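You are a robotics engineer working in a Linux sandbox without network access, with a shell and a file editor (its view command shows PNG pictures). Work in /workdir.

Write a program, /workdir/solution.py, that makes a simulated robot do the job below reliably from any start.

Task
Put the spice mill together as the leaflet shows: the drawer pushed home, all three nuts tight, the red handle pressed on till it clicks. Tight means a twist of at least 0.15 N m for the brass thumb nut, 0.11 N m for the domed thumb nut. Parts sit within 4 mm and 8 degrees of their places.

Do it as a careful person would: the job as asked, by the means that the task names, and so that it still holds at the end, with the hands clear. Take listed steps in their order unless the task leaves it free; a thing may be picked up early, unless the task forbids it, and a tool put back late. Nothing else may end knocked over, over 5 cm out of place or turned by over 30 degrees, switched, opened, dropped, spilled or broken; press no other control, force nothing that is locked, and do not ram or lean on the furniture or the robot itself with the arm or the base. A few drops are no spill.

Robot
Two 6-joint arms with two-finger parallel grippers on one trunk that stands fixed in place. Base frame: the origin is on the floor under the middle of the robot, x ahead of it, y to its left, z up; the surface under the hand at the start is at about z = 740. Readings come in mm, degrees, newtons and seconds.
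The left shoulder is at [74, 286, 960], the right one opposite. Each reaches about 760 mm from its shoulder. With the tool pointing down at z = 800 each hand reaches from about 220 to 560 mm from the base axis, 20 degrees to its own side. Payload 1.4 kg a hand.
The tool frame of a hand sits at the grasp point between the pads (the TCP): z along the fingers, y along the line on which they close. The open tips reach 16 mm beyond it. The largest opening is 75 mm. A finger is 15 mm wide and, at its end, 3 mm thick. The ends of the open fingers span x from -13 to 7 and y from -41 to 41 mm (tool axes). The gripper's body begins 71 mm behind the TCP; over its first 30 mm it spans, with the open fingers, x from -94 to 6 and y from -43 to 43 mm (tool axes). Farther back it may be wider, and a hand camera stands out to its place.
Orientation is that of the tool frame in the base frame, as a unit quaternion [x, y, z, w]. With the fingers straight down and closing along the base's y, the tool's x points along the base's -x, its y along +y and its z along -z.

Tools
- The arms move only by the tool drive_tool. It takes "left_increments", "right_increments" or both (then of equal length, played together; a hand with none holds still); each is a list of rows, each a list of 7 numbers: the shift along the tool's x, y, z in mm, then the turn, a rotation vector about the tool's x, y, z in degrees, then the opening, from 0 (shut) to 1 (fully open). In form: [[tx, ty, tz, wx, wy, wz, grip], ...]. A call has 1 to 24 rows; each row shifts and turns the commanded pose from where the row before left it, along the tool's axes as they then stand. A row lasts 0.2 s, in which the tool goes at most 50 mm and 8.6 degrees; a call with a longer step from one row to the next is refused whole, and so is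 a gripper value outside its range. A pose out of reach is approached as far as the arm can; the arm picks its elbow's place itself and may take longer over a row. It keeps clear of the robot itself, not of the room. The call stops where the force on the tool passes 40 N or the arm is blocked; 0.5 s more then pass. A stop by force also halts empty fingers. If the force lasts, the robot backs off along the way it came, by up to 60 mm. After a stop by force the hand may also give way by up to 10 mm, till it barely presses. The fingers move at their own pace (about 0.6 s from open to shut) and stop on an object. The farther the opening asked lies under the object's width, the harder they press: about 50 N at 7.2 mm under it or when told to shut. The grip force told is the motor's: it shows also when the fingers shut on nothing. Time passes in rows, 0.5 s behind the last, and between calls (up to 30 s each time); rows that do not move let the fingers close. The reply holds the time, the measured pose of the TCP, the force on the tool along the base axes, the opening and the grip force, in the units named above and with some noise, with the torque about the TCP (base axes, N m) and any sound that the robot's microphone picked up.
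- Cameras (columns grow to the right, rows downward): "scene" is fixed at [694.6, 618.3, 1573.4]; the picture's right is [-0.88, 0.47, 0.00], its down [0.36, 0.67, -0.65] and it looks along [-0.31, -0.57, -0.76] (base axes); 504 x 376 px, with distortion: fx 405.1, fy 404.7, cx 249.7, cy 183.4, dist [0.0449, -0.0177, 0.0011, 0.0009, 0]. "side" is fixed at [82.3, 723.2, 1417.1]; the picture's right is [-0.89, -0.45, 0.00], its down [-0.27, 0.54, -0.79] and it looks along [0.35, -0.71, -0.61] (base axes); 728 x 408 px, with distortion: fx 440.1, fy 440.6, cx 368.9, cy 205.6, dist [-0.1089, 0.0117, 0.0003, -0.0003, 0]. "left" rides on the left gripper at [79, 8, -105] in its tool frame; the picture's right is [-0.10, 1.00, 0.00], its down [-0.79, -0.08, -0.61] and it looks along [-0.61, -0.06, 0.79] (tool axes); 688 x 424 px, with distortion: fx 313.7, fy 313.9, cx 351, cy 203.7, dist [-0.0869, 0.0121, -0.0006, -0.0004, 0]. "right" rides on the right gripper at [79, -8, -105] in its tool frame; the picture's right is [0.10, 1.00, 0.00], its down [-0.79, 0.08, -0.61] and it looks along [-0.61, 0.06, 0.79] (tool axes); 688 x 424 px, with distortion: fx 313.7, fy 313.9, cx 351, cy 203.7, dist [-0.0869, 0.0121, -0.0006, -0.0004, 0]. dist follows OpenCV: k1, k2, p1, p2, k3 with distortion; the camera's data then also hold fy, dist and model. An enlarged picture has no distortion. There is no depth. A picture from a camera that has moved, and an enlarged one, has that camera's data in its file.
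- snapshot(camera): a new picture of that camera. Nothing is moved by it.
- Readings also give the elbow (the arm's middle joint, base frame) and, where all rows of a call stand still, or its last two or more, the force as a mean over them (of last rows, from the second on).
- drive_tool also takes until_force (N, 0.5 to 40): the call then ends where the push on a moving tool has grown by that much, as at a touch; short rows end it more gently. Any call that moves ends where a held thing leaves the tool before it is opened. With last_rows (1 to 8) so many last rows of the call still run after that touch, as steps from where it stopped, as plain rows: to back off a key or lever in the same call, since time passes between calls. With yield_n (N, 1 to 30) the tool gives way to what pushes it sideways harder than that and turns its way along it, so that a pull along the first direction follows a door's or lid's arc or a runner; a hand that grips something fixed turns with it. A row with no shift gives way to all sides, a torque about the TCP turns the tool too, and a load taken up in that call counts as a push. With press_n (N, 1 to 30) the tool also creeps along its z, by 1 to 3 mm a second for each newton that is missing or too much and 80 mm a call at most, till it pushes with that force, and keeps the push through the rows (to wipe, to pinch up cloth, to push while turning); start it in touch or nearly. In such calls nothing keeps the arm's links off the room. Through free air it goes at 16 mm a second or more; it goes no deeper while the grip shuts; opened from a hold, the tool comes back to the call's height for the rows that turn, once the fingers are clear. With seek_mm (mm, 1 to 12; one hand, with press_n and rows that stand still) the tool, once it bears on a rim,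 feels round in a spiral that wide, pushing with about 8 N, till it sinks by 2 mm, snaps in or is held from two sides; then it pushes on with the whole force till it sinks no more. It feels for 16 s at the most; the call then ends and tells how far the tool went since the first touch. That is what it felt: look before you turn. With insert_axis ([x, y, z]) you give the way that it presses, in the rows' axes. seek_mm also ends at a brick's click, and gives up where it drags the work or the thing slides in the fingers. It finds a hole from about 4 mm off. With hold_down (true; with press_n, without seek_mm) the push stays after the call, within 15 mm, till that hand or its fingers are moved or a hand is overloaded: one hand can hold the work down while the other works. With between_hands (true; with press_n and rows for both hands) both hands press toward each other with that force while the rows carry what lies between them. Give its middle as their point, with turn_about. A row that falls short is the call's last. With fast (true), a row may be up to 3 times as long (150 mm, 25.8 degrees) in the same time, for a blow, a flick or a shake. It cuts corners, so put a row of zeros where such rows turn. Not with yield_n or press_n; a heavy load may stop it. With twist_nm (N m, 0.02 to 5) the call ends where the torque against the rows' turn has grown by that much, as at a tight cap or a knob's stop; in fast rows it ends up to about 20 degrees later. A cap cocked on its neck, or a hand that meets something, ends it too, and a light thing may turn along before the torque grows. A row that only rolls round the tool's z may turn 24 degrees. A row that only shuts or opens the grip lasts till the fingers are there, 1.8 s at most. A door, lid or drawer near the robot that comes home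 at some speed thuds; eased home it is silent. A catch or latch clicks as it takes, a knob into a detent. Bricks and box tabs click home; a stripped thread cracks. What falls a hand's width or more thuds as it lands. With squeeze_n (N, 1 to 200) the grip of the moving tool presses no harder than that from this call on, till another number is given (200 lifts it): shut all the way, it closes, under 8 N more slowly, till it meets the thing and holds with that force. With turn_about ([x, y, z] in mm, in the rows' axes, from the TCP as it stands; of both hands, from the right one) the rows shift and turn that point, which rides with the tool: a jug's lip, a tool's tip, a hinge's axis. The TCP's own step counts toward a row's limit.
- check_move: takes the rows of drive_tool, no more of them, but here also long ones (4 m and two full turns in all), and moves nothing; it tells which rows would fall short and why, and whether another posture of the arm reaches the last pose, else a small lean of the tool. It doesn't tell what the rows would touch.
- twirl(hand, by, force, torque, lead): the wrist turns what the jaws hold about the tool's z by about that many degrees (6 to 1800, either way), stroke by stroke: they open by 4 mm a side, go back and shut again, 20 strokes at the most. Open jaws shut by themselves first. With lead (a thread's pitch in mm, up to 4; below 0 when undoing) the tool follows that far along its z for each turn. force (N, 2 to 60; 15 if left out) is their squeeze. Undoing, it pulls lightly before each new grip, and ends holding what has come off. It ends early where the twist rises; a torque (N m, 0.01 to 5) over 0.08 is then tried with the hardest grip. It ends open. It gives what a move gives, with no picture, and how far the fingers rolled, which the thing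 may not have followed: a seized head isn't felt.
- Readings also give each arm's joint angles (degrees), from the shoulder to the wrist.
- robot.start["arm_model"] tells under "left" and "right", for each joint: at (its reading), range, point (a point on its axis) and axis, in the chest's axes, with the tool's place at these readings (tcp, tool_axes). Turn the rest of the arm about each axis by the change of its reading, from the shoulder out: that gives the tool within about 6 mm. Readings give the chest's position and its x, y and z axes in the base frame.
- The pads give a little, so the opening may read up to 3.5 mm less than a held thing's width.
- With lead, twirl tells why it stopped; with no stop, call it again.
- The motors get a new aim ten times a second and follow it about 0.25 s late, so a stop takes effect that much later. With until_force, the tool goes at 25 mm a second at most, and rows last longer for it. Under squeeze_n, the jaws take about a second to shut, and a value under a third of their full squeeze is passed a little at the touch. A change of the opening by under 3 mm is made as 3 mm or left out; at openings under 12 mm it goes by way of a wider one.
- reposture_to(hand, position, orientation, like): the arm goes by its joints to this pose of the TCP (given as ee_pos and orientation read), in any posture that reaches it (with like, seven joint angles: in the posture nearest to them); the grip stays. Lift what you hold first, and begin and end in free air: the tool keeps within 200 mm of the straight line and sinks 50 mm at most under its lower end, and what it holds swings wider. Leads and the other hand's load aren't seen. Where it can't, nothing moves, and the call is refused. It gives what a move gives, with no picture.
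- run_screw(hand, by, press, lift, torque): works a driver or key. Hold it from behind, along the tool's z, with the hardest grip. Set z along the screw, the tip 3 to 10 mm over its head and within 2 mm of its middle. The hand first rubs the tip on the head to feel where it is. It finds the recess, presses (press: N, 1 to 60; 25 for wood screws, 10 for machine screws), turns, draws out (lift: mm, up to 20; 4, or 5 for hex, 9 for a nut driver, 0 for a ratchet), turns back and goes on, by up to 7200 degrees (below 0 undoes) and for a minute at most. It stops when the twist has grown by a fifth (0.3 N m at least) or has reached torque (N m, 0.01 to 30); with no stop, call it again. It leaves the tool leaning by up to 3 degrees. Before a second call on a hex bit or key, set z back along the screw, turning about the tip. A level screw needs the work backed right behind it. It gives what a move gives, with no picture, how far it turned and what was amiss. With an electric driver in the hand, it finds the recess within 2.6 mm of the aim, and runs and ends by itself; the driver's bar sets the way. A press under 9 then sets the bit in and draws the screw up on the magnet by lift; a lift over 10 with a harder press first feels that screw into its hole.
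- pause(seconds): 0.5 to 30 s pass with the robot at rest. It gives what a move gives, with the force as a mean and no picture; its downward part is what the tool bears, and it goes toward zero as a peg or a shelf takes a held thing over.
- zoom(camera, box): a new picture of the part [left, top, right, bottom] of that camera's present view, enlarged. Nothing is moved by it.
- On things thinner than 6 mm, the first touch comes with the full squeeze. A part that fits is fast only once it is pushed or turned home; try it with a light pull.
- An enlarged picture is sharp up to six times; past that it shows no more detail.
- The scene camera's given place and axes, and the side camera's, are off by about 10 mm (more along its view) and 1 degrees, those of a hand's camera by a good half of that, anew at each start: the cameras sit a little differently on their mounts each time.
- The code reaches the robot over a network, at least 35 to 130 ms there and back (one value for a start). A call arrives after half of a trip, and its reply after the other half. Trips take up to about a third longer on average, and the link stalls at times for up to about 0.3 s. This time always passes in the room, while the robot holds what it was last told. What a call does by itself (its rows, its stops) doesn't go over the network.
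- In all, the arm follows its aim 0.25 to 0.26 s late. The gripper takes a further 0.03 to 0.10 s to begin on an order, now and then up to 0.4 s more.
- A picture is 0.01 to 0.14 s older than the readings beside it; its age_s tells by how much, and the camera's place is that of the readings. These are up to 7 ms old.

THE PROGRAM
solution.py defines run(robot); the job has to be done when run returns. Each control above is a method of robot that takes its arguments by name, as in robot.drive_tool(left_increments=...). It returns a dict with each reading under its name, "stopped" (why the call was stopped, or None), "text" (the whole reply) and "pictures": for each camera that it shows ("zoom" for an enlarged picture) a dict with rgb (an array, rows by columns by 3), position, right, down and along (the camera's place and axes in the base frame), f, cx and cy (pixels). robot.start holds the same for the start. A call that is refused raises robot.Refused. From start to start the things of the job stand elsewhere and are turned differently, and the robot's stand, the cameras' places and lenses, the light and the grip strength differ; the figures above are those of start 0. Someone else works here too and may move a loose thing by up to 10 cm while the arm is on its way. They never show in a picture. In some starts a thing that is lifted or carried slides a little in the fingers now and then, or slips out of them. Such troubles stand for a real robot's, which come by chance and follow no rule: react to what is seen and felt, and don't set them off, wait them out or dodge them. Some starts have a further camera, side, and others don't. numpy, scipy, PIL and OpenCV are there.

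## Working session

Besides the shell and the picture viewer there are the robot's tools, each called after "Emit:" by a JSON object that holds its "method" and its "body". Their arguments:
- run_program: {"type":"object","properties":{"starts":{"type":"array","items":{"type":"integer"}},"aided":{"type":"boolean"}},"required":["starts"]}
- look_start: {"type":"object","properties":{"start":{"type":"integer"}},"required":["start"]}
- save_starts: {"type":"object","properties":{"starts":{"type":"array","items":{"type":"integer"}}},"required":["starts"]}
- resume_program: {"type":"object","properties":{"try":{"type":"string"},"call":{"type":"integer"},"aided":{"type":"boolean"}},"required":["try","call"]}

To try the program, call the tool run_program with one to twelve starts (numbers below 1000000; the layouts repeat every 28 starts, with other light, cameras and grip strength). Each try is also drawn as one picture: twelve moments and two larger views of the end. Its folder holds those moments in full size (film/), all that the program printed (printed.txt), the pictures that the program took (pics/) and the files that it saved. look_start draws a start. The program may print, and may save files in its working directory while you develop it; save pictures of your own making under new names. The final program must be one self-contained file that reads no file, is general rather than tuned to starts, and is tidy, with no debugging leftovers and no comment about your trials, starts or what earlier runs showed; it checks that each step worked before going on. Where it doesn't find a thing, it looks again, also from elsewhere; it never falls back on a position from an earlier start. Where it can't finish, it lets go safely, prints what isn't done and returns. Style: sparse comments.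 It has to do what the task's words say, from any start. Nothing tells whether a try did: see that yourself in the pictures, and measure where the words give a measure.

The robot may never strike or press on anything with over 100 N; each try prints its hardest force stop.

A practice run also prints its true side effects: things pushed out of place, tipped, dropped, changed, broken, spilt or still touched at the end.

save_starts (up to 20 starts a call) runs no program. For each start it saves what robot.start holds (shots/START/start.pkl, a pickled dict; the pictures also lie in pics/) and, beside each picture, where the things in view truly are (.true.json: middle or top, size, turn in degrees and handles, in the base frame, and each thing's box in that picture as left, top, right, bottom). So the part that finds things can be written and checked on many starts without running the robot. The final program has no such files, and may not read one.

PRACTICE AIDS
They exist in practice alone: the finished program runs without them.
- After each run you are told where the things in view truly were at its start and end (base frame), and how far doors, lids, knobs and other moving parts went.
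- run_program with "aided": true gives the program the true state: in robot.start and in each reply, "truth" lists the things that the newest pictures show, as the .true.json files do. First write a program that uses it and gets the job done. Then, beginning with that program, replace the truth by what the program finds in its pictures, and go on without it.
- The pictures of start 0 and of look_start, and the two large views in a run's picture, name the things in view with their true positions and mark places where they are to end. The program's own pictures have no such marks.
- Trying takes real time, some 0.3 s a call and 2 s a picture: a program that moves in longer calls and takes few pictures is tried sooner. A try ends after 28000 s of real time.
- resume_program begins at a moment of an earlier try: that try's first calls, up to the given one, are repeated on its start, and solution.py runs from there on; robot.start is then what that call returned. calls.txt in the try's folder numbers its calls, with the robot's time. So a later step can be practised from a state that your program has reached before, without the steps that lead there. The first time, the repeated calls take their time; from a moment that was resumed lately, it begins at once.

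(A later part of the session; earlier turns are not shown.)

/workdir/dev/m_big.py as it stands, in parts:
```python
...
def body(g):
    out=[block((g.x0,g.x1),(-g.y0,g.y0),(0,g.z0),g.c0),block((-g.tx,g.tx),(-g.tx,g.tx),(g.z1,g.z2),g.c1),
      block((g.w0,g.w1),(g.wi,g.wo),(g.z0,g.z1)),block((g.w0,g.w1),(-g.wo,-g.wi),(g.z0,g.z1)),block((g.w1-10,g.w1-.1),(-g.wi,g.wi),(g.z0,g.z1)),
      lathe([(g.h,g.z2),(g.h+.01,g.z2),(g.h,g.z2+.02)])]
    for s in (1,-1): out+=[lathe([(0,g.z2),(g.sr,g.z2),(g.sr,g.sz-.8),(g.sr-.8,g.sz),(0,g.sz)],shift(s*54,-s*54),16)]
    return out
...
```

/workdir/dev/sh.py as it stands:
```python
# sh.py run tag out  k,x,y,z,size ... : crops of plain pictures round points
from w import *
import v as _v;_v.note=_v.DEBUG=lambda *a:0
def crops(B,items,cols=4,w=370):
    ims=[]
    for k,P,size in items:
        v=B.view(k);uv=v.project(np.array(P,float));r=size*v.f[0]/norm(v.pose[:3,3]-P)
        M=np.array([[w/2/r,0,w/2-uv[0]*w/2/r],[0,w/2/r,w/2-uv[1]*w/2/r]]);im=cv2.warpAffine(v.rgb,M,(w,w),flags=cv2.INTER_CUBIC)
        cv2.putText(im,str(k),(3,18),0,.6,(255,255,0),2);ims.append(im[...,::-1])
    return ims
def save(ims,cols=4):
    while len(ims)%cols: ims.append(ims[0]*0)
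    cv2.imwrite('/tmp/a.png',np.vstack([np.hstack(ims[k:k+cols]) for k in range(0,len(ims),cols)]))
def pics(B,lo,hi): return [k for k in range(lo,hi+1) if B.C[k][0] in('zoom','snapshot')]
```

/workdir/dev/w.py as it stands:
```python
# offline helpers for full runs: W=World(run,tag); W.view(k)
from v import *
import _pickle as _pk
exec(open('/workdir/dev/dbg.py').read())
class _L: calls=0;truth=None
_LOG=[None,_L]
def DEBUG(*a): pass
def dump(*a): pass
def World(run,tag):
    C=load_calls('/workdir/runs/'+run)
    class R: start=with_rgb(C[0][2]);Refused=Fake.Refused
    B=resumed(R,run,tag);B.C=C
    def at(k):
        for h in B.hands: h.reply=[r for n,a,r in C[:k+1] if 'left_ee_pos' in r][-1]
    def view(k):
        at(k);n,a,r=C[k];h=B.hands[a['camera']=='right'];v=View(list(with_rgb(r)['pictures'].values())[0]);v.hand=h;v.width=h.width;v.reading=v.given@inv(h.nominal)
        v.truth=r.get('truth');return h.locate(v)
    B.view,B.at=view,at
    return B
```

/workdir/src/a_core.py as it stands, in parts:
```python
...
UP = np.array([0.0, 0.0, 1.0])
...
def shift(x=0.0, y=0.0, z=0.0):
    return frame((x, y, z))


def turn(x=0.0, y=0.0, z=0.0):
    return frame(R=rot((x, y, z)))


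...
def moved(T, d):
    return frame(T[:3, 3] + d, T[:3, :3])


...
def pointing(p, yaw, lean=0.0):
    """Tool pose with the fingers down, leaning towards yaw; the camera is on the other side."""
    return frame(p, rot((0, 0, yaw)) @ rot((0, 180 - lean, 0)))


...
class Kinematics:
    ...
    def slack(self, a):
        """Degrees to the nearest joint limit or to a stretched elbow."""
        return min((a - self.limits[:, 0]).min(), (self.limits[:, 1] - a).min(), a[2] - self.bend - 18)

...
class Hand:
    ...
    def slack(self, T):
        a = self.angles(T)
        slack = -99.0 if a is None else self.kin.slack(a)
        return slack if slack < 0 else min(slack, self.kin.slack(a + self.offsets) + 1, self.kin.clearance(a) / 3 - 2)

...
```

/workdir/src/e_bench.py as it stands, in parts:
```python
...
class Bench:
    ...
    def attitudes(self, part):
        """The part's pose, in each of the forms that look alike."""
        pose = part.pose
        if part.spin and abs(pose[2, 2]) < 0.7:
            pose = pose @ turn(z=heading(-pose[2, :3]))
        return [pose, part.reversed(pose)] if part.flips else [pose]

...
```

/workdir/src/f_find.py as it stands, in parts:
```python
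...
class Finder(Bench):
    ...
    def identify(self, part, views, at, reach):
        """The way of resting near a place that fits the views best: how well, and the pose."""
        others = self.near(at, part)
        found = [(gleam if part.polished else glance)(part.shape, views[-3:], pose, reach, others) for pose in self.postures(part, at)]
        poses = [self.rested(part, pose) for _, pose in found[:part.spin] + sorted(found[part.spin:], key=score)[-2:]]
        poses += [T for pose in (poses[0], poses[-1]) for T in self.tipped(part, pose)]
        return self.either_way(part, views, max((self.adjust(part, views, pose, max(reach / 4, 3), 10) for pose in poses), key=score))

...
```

View /tmp/a.png

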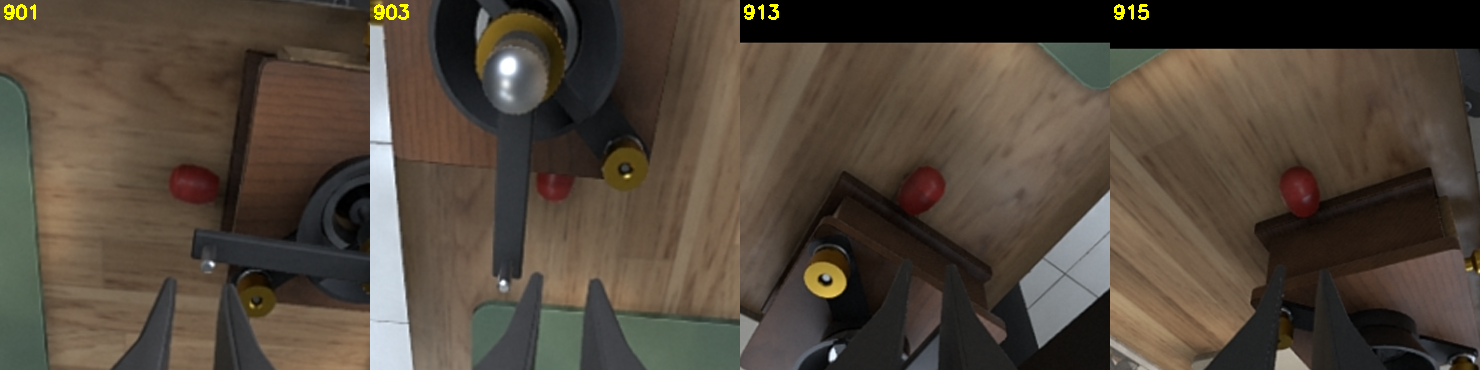

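```bash
cd /workdir/dev; export OMP_NUM_THREADS=1; cat > t_.py <<'E'
from sh import *
B=World('040_start133',17);B.at(875)
p=B.parts['handle'];V=[B.view(k) for k in pics(B,872,875)];s,T=B.identify(p,V,np.array([297.6,-239.5,753]),10);p.pose=T
print(s,p.middle,T[:3,2],B.body.pose[:3,3],[h.kin.limits.T for h in B.hands][1])
cloud=B.cloud(p);R=[]
for pose in B.attitudes(p):
  for g in p.grips:
    tool=pose@g.pose
    if tool[2,2]>0.05 or abs(tool[2,1])>0.6: continue
    for h in B.hands:
        sl=min(h.slack(tool),h.slack(moved(tool,42*UP)))
        if sl>-5:
            gap=[B.gap(moved(tool,42*UP*k),cloud,g.width,g.width+12) for k in (0,0.55,1)]
            R.append((min(gap),h.name,g.lean,round(sl),np.round(tool[:3,2],2),round(tool[2,1],2),np.round(gap)))
for r in sorted(R,key=score)[::-1][:8]: print(r)
# free search
import itertools
R=[]
for yaw,lean,tw in itertools.product(range(0,360,15),range(0,76,8),(-90,-60,-30,0,30,60,90,180)):
    tool=pointing(p.middle,yaw,lean)@turn(z=tw)@shift(z=-12)
    if abs(tool[2,1])>0.5: continue
    for h in B.hands:
        sl=h.slack(tool)
        if sl>2:
            w=26+7*abs(tool[:3,1]@T[:3,2]);gap=B.gap(tool,cloud,w,w+12)
            if gap>2.5: R.append((gap,h.name,yaw,lean,tw,round(sl),round(tool[2,1],2),round(abs(tool[:3,1]@T[:3,2]),2),round(B.gap(moved(tool,42*UP),cloud,w,w+12)),round(B.gap(tool@shift(z=-42),cloud,w,w+12))))
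print(len(R))
for r in sorted(R,key=score)[::-1][:14]: print(r)
E
python3 t_.py
```

```text
0.4354527586785526 [ 297.62 -239.47  752.39] [-0.12 -0.99  0.  ] [ 278.43 -144.58  740.32] [[-148.  -88.    2.  -88.  -88. -118.]
 [ 173.  118.  175.   88.   88.  118.]]
(np.float64(-1.3897858964086254), 'right', 75, 24, array([-0.22,  0.29, -0.93]), np.float64(-0.26), array([-1., 13.,  8.]))
(np.float64(-2.206588203971478), 'right', 60, 21, array([-0.16,  0.52, -0.84]), np.float64(-0.26), array([-2., 16., 12.]))
(np.float64(-4.594123151559415), 'right', 90, 22, array([-0.5 ,  0.06, -0.87]), np.float64(-0.5), array([-5., 15., 11.]))
(np.float64(-5.659718005700142), 'right', 75, 19, array([ 0.03,  0.26, -0.97]), np.float64(-0.0), array([-6.,  4.,  7.]))
(np.float64(-5.704560198732163), 'right', -50, 27, array([-0.12,  0.66, -0.74]), np.float64(0.26), array([-2., -3., -6.]))
(np.float64(-5.731283796279854), 'right', 105, 15, array([-0.51, -0.2 , -0.84]), np.float64(-0.5), array([-6.,  5.,  9.]))
(np.float64(-5.775744072601469), 'right', -60, 26, array([-0.16,  0.52, -0.84]), np.float64(0.26), array([-2., -3., -6.]))
(np.float64(-5.816223213812009), 'right', 75, 27, array([-0.45,  0.32, -0.84]), np.float64(-0.5), array([-6., 14., 11.]))
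2
(np.float64(4.861761221663734), 'right', 180, 16, -90, 26, np.float64(-0.28), np.float64(0.12), -7, 5)
(np.float64(4.22408586915877), 'right', 165, 16, -90, 14, np.float64(-0.28), np.float64(0.13), -7, 4)
```

```bash
cd /workdir; cat mk.sh; wc -l src/*.py; cat dev/full.py
```

```text
#!/bin/sh
cd /workdir; cat src/*.py dev/rec.py dev/aid.py dev/dbg.py dev/$1.py > solution.py; python3 -m py_compile solution.py
   444 src/a_core.py
   113 src/b_calib.py
   173 src/c_fit.py
   175 src/d_shapes.py
   239 src/e_bench.py
   274 src/f_find.py
   222 src/f_sight.py
   171 src/g_handle.py
   511 src/h_job.py
  2322 total
def run(robot):
    _pk.dump(dict(robot.start),open('start.pkl','wb'))
    robot=_LOG[1]=Recorder(robot)
    try: Assembler(robot).work()
    except Exception: note(_tb.format_exc());print('CRASH')
```

```bash
cd /workdir; cat src/h_job.py
```

```text
# ---------------------------------------------------------------- turning nuts

PROBE = 10.0
THREAD = 2200.0  # degrees that run a nut down


class Strokes:
    """A hand's way of turning a nut: its grip and the yaws between which it goes to and fro."""

    def __init__(self, bench, hand, point, grip, high, span):
        self.bench, self.hand, self.point, self.grip, self.high, self.span = bench, hand, point, grip, high, span
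        self.opened = (grip.width + 11) / 75

    def tool(self, turned):
        return standing(apply(self.bench.body.pose, self.point), self.high - turned) @ self.grip.pose

    @property
    def turned(self):
        return wrap(self.high + 90 - heading(self.hand.pose[:3, 1]) - 150) + 150

    @property
    def lag(self):
        return (self.hand.kin.inverse(self.hand.reading) - self.hand.goal)[5]

    @property
    def torque(self):
        return self.hand.reply[self.hand.name + '_ft_torque'][2]

    def arc(self, start, end, step=8.2):
        return [self.hand.reach(self.tool(turned)) for turned in np.linspace(start, end, int(abs(end - start) / step) + 2)[1:]]

    def take(self):
        if not self.hand.pinch(self.grip.width):
            raise Trouble('the fingers missed a nut')

    def probe(self):
        """Takes hold and turns a little. Tells the twist (N m) that holds the wrist back."""
        self.take()
        slack = self.lag
        self.hand.drive(self.arc(0, PROBE, 5) + self.arc(PROBE, PROBE))
        return (slack - self.lag) / SOFTNESS[5] / np.cos(np.radians(self.grip.lean))

    def release(self, then=()):
        path = self.arc(self.turned, self.turned) * 3 + list(then)
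        self.hand.drive(path, grips=[self.opened] * len(path), fast=True)

    def back(self):
        self.release(self.arc(self.turned, 0, 19) + self.arc(0, 0) * 2)


class Fitter(Handler):
    """Does up the nuts and the handle."""

    clicked = False

    def strokes(self, part, point, hands, leans, enough, bias):
        """The way of turning a nut that has most room. Each degree of lean counts as so many of stroke."""
        cloud, best = self.cloud(part, *(self.parts[name] for name in ('spindle', 'crank') if not any(point[:2]))), (-np.inf, None)
        yaws = range(-180, 400, 4)
        for grip, hand in itertools.product(part.grips[:len(LEANS + SIDEWAYS)], hands):
            rooms = []
            for yaw in yaws if grip.lean in leans and enough + 3 - bias * abs(grip.lean) > best[0] else ():
                tool = standing(apply(self.body.pose, point), yaw) @ grip.pose
                room = min(hand.slack(tool), hand.slack(moved(tool, 25 * UP))) + 3
                room = min(room, self.gap(tool, cloud, grip.width - 2, grip.width + 11)) if room > 6 else 0
                rooms = (rooms + [room])[-enough // 4 - 1:] if room > 6 else []
                span = 4 * len(rooms) - 4
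                if span > 24 and (merit := span + np.mean(rooms) / 8 - bias * abs(grip.lean)) > best[0]:
                    best = (merit, Strokes(self, hand, point, grip, yaw, span))
        if best[1] is None:
            raise Trouble('there is no room to turn the %s' % part.name)
        note('strokes', best[1].hand.name, best[1].grip.lean, best[1].high, best[1].span)
        return best[1]

    def straddle(self, strokes):
        """Brings the open fingers to both sides of a nut."""
        hand = strokes.hand
        hand.grip = strokes.opened
        self.travel(hand, moved(strokes.tool(0), 25 * UP))
        self.sight_mill(hand.look(apply(self.body.pose, [strokes.point]), 60))
        hand.line(strokes.tool(0), 8)
        hand.settle(strokes.tool(0), 1.2, 1, 2.5)

    def tighten_brass(self, name):
        """Turns a brass nut, stroke by stroke, until the wrist feels that it is tight."""
        part = self.parts[name]
        seat = frame((*part.seat[:2, 3], 82.5))
        strokes = self.strokes(part, seat[:3, 3], self.hands, LEANS[:6], 220, 3)
        hand, turned = strokes.hand, 0.0
        self.use(hand)
        self.straddle(strokes)
        for count in itertools.count(1):
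            twist = strokes.probe()
            note('stroke', count, turned, twist, strokes.torque)
            if twist > 0.2:
                break
            if twist < 0.07:
                hand.drive(strokes.arc(PROBE, strokes.span), twist_nm=0.17)
            turned += strokes.turned
            strokes.back()
            if turned > THREAD + 800 or count > 90:
                raise Trouble('the %s does not come tight' % name)
            if count % 4 == 0:
                self.sight_mill(hand.look(self.body.corners(self.body.pose)), 2.5)
                hand.line(strokes.tool(0))
        strokes.release()
        hand.rise(30)
        part.seat = seat
        if self.measure(part, seat, 7 * UP, hand) > 2.2:
            raise Trouble('the %s has not gone down its thread' % name)

    def run_down_dome(self):
        """Runs the domed nut down. The hand bears on it, so that the spindle does not turn along."""
        part, seat = self.parts['domed nut'], shift(z=163.3)
        left = THREAD if part.seat[2, 3] > 168 else 360 * self.measure(part, seat, 7 * UP)
        if left == np.inf:
            raise Trouble('the domed nut does not show on the spindle')
        strokes = self.strokes(part, (0, 0, 165.5), self.hands, LEANS[:6], 220, 3)
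        hand, part.seat = strokes.hand, shift(z=166)
        self.use(hand)
        self.straddle(strokes)
        for count in itertools.count(1):
            strokes.take()
            hand.press(10, part.middle)
            hand.drive(strokes.arc(0, np.clip(left, PROBE, strokes.span)))
            left -= max(strokes.turned, PROBE)
            note('stroke', count, left, strokes.torque)
            hand.press(0)
            if left < PROBE:
                break
            strokes.back()
            if count % 4 == 0:
                self.sight_mill(hand.look(self.body.corners(self.body.pose)), 2.5)
                hand.line(strokes.tool(0))
        strokes.release()
        hand.rise(30)
        if self.measure(part, seat, 7 * UP, hand) > 2.2:
            raise Trouble('the domed nut has not gone down its thread')
        part.seat = seat

    def hold_crank(self, hand, force):
        """Takes the crank by the end of its arm, brings it round to its place and bears down on it, so that it binds the spindle."""
        crank = self.parts['crank']
        ends = grips((85, 0, 3), 13.4, -20, 8, (180,), (34, 42, 50)) + grips((85, 0, 3), 13.4, -20, 8, (0,), (-50, -60))
        takes, puts = (self.options(crank, [pose], 25 * UP, grips=ends) for pose in (crank.pose, self.body.pose @ DROOPING))
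        take = cheapest({key: option for key, option in takes.items() if option.hand is hand}, puts)[1]
        if take is None:
            raise Trouble('the end of the crank is out of reach')
        note('hold', take.grip.lean, take.cost)
        self.use(hand)
        hand.grip = 34 / 75
        self.travel(hand, moved(take.tool, 30 * UP))
        self.view_crank(hand)
        hand.line(crank.pose @ take.grip.pose, 8)
        hand.settle(crank.pose @ take.grip.pose, 1.5, 1, 2.5)
        if not hand.pinch(take.grip.width):
            raise Trouble('the fingers missed the crank')
        hand.drive([hand.reach(blend(crank.pose, self.body.pose @ DROOPING, t) @ take.grip.pose) for t in np.linspace(0, 1, 8)])
        crank.pose, crank.seat = self.body.pose @ DROOPING, DROOPING
        hand.press(force, apply(crank.pose, (85, 0, 3)))
        note('held', hand.width, (hand.pose - crank.pose @ take.grip.pose)[:3, 3], hand.force)
        self.blocked = np.vstack([apply(hand.pose, surface_points(block(*box.T), 8)) for box in HOUSINGS] + [surface_points(gripper(13).at(hand.pose))])

    def tighten_dome(self):
        """The right hand binds the spindle with the crank while the left one turns the nut until the twist stops it."""
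        part, (left, right) = self.parts['domed nut'], self.hands
        self.view_crank()
        self.hold_crank(right, 22)
        strokes = self.strokes(part, (0, 0, 164.8), [left], (42, 50, 60), 60, 0.01)
        self.straddle(strokes)
        firm = 0
        for count in range(18):
            right.press(22 + count // 2)
            strokes.take()
            left.drive(strokes.arc(0, strokes.span, 6), twist_nm=0.17)
            firm = firm + 1 if left.reply['stopped'] else 0
            note('stroke', firm, strokes.turned, right.force)
            strokes.back()
            TELL(self, left) if firm == 3 else 0
            if firm == 3:
                break
        left.rise(25)
        self.blocked = NOTHING
        self.park(left)
        right.press(0)
        self.let_go(right, 34, 30)
        if firm < 3:
            raise Trouble('the domed nut does not come tight')

    def take_handle(self):
        """Takes hold of the handle where it sits on the crank. Returns the way in which it is held."""
        handle = self.parts['handle']
        option = min(self.options(handle, [handle.pose], 30 * UP).values(), key=score, default=None)
        if option is None:
            raise Trouble('the handle is out of reach')
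        hand, grip = option.hand, option.grip
        self.use(hand)
        hand.grip = (grip.width + 12) / 75
        self.travel(hand, moved(option.tool, 30 * UP))
        self.view_crank(hand)
        tool = spun(handle.pose, option.pose) @ grip.pose
        hand.line(tool, 8)
        hand.settle(tool, 1.2, 1, 2.5)
        if not hand.pinch(grip.width):
            raise Trouble('the fingers missed the handle')
        return option

    def crank_astray(self):
        return wrap(heading(self.parts['crank'].seat[:3, 0]) + 90)

    def swing_crank(self, option, spring):
        """Brings the crank round by the handle, past its place by as many degrees as it will spring back, and lets go."""
        handle, crank, hand = self.parts['handle'], self.parts['crank'], option.hand
        goal = turn(z=-spring * np.clip(self.crank_astray(), -1, 1)) @ DROOPING
        for share in np.linspace(0, 1, int(abs(self.crank_astray()) / 15) + 2)[1:]:
            tool = spun(self.body.pose @ blend(crank.seat, goal, share) @ HANDLE, option.pose) @ option.grip.pose
            hand.line(tool, 4)
        lead, across = 0.0, self.body.pose[:3, 0]
        for _ in range(10):
            lag = (tool - hand.pose)[:3, 3] @ across
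            note('lag', lag, lead, (tool - hand.pose)[:3, 3], hand.force)
            if abs(lag) < 1.3 or abs(lead) > 35:
                break
            lead += np.clip(lag + 1.5 * np.sign(lag), -8, 8)
            hand.line(moved(tool, lead * across), 3)
        note('swung', (hand.pose - tool)[:3, 3], hand.force)
        crank.seat, handle.seat = DROOPING, DROOPING @ HANDLE
        self.set_mill(self.body.pose)
        self.let_go(hand, option.grip.width + 12, 35)

    def press_handle(self):
        """Presses the handle down its pin until it clicks."""
        handle, option = self.parts['handle'], self.take_handle()
        hand = option.hand
        hand.heard = ''
        for force in range(9, 37, 3):
            hand.press(force, handle.middle)
            note('press', option.grip.lean, force, hand.pose[:3, 3], hand.force)
            if 'snap' in hand.heard or 'click' in hand.heard:
                self.clicked = True
                hand.press(0)
                self.swing_crank(option, 3)
                return
        raise Trouble('the handle does not click')

    def set_crank(self):
        """Sees to it that the crank points the way that the leaflet shows."""
        spring, side = 3.0, 0
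        for allowed in (1.5, 1.5, 1.5, 2, 2.5, 6):
            self.view_crank()
            astray = self.crank_astray()
            if abs(astray) < allowed:
                return
            spring, side = np.clip(spring + 0.8 * side * astray, 0, 9), np.sign(astray)
            self.swing_crank(self.take_handle(), spring)
        raise Trouble('the crank does not stay in its place')


# ---------------------------------------------------------------- the job

# Ways in for the drawer's nose (x, y, z, yaw): straight, down the mill's face, or one corner first and then sideways to the wall.
ENTRIES = (((-96, 0, 4, 0), (-90, 0, -3, 0)),
           *([(x, side * y, z, side * yaw) for x, y, z, yaw in (
               (-114, -4, 4, -8), (-103, -4, 4, -8), (-97.5, -4, -3, -8), (-97.5, 9, -0.5, -8), (-90, 5, -1, 0))] for side in (1, -1)))


class Assembler(Fitter):
    """Follows the leaflet."""

    def sweep(self, place):
        """Points that the drawer and the mill pass over on their way to a place, and those needed round it."""
        def patch(pose, x, y):
            return apply(pose, [(a, b, 20) for a in np.linspace(*x, 24) for b in np.linspace(-y, y, 24)])

        start = self.body.pose
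        return np.vstack([patch(start, (-215 if self.parts['drawer'].seat is None else -80, -60), 58), patch(place, (-110, 103), 102),
                          *(patch(blend(start, place, t), (-80, 68), 68) for t in np.linspace(0, 1, 6))])

    def in_the_way(self, parts, sweep):
        way = cKDTree(sweep[:, :2])
        return [part for part in parts if way.query(apply(part.pose, part.cloud)[:, :2])[0].min() < 10]

    def choose_place(self):
        """A place between the boards where the hands can work on the mill from straight above."""
        start, best, yaw = self.body.pose, (np.inf, self.body.pose), heading(self.body.pose[:3, 0])
        left, right = (hand.kin.base[:2] for hand in self.hands)
        hemmed = [part for part in self.strays() if norm(part.middle - start[:3, 3]) < 190 and self.ease(part) > 4]
        for x, y in itertools.product(range(-130, 61, 10), range(-70, 71, 10)):
            pose = standing(self.centre + (x, y, 0), yaw - np.clip(yaw, -22, 22))
            corners = apply(pose, list(itertools.product((-72, 80), (-80, 80), (0,))))
            if (self.floor(corners) == TABLE).all() and corners[:, 0].min() > self.centre[0] - 200:
                at = pose[:2, 3]
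                cost = 4 * max(norm(at - right) - 375, 0) + max(norm(at - left) - 470, 0) + 0.3 * norm(at - start[:2, 3])
                if cost < best[0]:
                    cost += 120 * len(self.in_the_way(hemmed, self.sweep(pose)))
                    best = min(best, (cost, pose), key=score)
        return best[1]

    def make_room(self):
        """Chooses a place for the mill and moves aside the parts that lie in its way or in the drawer's."""
        place = self.choose_place()
        self.reserved = self.sweep(place)
        for _ in range(10):
            ease = {part: self.ease(part) for part in self.in_the_way(self.strays(), self.reserved)}
            note('place', place[:3, 3], self.body.pose[:3, 3], 'in the way', {p.name: round(e, 1) for p, e in ease.items()})
            if min(ease.values(), default=np.inf) == np.inf:
                break
            self.fetch(min(ease, key=ease.get), None)
        return place

    def slide_drawer(self):
        """Slides the drawer in as far as the fingers on its wall allow."""
        drawer = self.parts['drawer']
        self.find(drawer)
        self.make_room()
        goal = self.fetch(drawer, self.options(drawer, [self.body.pose @ shift(-38, 0, 2) @ DRAWER], self.body.pose[:3, 0] * -85))
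        hand, like = goal.hand, goal.tool
        self.travel(hand, self.aim_at(hand, DRAWER, like, (-124, 0, 6)))
        for _ in range(3):
            for x, first in ((-114, True), (-108, False)):
                hand.settle(self.line_up(hand, DRAWER, like, (x, 0, 4), first))
            if (any(self.lead_drawer(hand, like, way) > -95.5 for way in ENTRIES)
                    and self.lead_drawer(hand, like, ((-80, 0, 0, 0), (-38, 0, 1, 0), (-38, 0, -1.5, 0))) > -47):
                self.keep(hand)
                drawer.seat = shift(self.off_seat(hand, DRAWER)[0]) @ DRAWER
                self.let_go(hand, hand.width + 8, 60)
                self.set_mill(self.body.pose)
                return
            self.lead_drawer(hand, like, ((-104, 0, 1, 0), (-124, 0, 5, 0)))
        raise Trouble('the drawer jams')

    def lead_drawer(self, hand, like, way):
        """Moves the held drawer along a way, given as seen from its seat. Returns how far it has got."""
        for *offset, yaw in way:
            hand.line(self.aim_at(hand, DRAWER @ shift(100) @ turn(z=yaw) @ shift(-100), like, offset), 2 if offset[0] < -85 else 5)
            note('slid', offset, yaw, apply(inv(self.body.pose @ DRAWER) @ hand.pose @ hand.load, (100, 0, 0)) - (100, 0, 0), hand.force)
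        return self.off_seat(hand, DRAWER)[0]

    def sight_drawer(self, hand=None):
        """Looks how far the drawer stands out, and returns that."""
        drawer = self.parts['drawer']
        out = self.measure(drawer, DRAWER, np.array([-45.0, 0, 0]), hand)
        if out == np.inf:
            drawer.seat = None
            self.lose(drawer, drawer.middle)
            raise Trouble('the drawer does not show in the mill')
        drawer.seat = shift(-out) @ DRAWER
        self.set_mill(self.body.pose)
        return out

    def push_drawer(self):
        """Pushes the drawer home by its knob, with shut fingers, unless it is there already."""
        drawer = self.parts['drawer']
        knob = Part('knob', [lathe([(0, 0), (1, 0), (0, 0.1)], sides=3)], BRASS, 0, grips((0, 0, 0), 0, -99, 6, (90, 270)), spin=False)
        out = self.sight_drawer()
        for beyond in (12, 18, 24):
            if out < 2:
                return
            drawer.pose = self.body.pose @ DRAWER
            option = min(self.options(knob, [self.body.pose @ shift(-108, 0, 24)], self.body.pose[:3, 0] * -out).values(), key=score, default=None)
            self.set_mill(self.body.pose)
            if option is None:
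                raise Trouble('the drawer\'s knob is out of reach')
            hand, option.hand.grip = option.hand, 0
            self.use(hand)
            self.travel(hand, moved(option.tool, self.body.pose[:3, 0] * -out))
            for x in (2, 12 + beyond, -3):
                hand.line(moved(option.tool, self.body.pose[:3, 0] * x), 5)
            drawer.seat = DRAWER
            hand.rise(70)
            hand.fingers(75)
            out = self.sight_drawer(hand)
        if out >= 2:
            raise Trouble('the drawer stands out')

    def fit_drawer(self):
        if self.parts['drawer'].seat is None:
            self.slide_drawer()
        self.push_drawer()

    def draw_mill(self):
        """Draws the mill over the table to where the hands reach its top."""
        for _ in range(4):
            place, start = self.make_room(), self.body.pose
            if norm((place - start)[:3, 3]) < 15 and angle(place[:3, 0], start[:3, 0]) < 8:
                break
            self.set_mill(place)
            puts = self.options(self.body, [place])
            self.set_mill(start)
            take = cheapest(self.options(self.body, [start]), puts)[1]
            if take is None:
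                raise Trouble('no grip can move the mill')
            if self.pick(self.body, take, 0):
                hand = take.hand
                try:
                    hand.line(place @ inv(hand.load), 10)
                finally:
                    self.set_mill(level(hand.pose @ hand.load, TABLE))
                self.let_go(hand, hand.width + 10, 70)
                self.sight_mill(hand.look(self.body.corners(self.body.pose)))
                if norm((place - self.body.pose)[:3, 3]) < 30 and angle(place[:3, 0], self.body.pose[:3, 0]) < 12:
                    break
        self.reserved = NOTHING

    def lower(self, part, seats, entry, stages, slides=0.0, leans=None, tries=3):
        """Lowers a part onto one of its seats and returns the hand that did it. It meets the mill at the entry height and above each stage,
        and slides home by itself from some height. A part that is nowhere on the table may be on its seat already."""
        if part.seat is None and part.pose is None and not self.search(part):
            part.pose, part.seat = self.body.pose @ seats[0], seats[0]
        if part.seat is not None:
            return None
        goals = self.options(part, [self.body.pose @ shift(z=stages[-1]) @ seat for seat in seats], (entry + 14 - stages[-1]) * UP, leans)
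        goal = self.fetch(part, goals, max(HOVER, entry + 8) if norm((part.pose - self.body.pose @ seats[0])[:2, 3]) < 6 else HOVER)
        hand, seat = goal.hand, min(seats, key=lambda seat: norm(rotvec(inv(self.body.pose @ seat) @ goal.pose)))
        self.travel(hand, self.aim_at(hand, seat, goal.tool, (entry + 14) * UP))
        for _ in range(tries):
            self.approach(hand, seat, goal.tool, entry)
            down = all(self.sink(hand, seat, goal.tool, height) for height in (entry - 7, *stages) if height >= stages[-1])
            off = self.off_seat(hand, seat)
            if (down or off[2] < slides) and norm(off[:2]) < 5.5:
                self.keep(hand)
                part.pose, part.seat = self.body.pose @ seat, seat
                self.let_go(hand, hand.width + 10, 30)
                return hand
            hand.line(self.aim_at(hand, seat, goal.tool, (*off[:2], entry + 10)), 6)
        raise Trouble('the %s does not go down' % part.name)

    def check(self, part, entry, hand=None, allowed=3):
        """Makes sure that a part is on its seat."""
        off = self.measure(part, part.seat, entry * UP, hand)
        if not -8 < off < allowed:
            pose, part.seat = part.pose, None
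            if not 0 < off < np.inf:
                self.lose(part, pose[:3, 3])
            else:
                part.pose = moved(pose, off * UP)
            raise Trouble('the %s is not on its seat' % part.name)

    def stack(self, name, seats, entry, stages=(0,), slides=0.0):
        part = self.parts[name]
        self.check(part, entry, self.lower(part, seats, entry, stages, slides), 3 if part.height > 5 else 6)

    def fit_handle(self):
        handle, crank = self.parts['handle'], self.parts['crank']
        self.view_crank()
        if self.lower(handle, [crank.seat @ HANDLE @ shift(z=3.6)], 15, (1,), leans=(-60, -50, *LEANS[:6]), tries=1):
            self.view_crank()
        self.check(handle, 15, allowed=8)
        if not self.clicked:
            self.press_handle()

    def finish(self):
        self.fit_drawer()
        for hand in self.hands:
            self.park(hand)

    def steps(self):
        washers = list(zip(('first washer', 'second washer'), STUDS))
        nuts = list(zip(('first brass nut', 'second brass nut'), STUDS))
        return [('find the parts', self.survey),
                ('put the drawer in', self.fit_drawer),
                ('draw the mill within reach', self.draw_mill),
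                ('put the ring burr in', self.stack, 'ring burr', [shift(z=60)], 16),
                ('put the spindle in', self.stack, 'spindle', [shift(z=52)], 35, (12, 0), 5.5),
                ('put the hopper on', self.stack, 'hopper', [shift(z=76) @ turn(z=yaw) for yaw in (-45, 135)], 65, (30, 17, 0)),
                *(('put the %s on' % name, self.stack, name, [stud @ shift(z=79.5)], 20.7, (9,), 16) for name, stud in washers),
                *(step for name, stud in nuts for step in (('put the %s on' % name, self.stack, name, [stud @ shift(z=89)], 11.2),
                                                           ('tighten the ' + name, self.tighten_brass, name))),
                ('put the spacer on', self.stack, 'spacer', [shift(z=126)], 49.6, (25, 0), 16),
                ('put the wheel on', self.stack, 'wheel', [shift(z=138)], 37.6, (15, 0), 10),
                ('put the crank on', self.stack, 'crank', [CRANK], 28.6, (10, 0)),
                ('put the domed nut on', self.stack, 'domed nut', [shift(z=169)], 6.6),
                ('run the domed nut down', self.run_down_dome),
                ('tighten the domed nut', self.tighten_dome),
                ('press the handle on', self.fit_handle),
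                ('turn the crank to its place', self.set_crank),
                ('check the drawer and clear the hands', self.finish)]

    def attempt(self, step, arguments, tries):
        """Does a step, recovering from troubles on the way. Tells whether it is done."""
        self.shunned, self.doubted = [], []
        for count in range(tries):
            try:
                if count:
                    self.recover()
                step(*arguments)
                return True
            except self.troubles as trouble:
                print('Trouble:', trouble)
                self.shunned += [hand.pose for hand in self.hands]
                note('TROUBLE', repr(trouble), WHERE())
        return False

    def work(self, first=0):
        steps = self.steps()
        for number, (name, step, *arguments) in list(enumerate(steps))[first:]:
            note('===== step', number, name)
            if not self.attempt(step, arguments, 7):
                self.attempt(self.recover, (), 2)
                for hand in self.hands:
                    self.attempt(self.park, (hand,), 1)
                print('Not done:', '; '.join(step[0] for step in steps[number:]))
                return
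            dump(self, number)
        print('The mill is put together.')


def run(robot):
    Assembler(robot).work()
```

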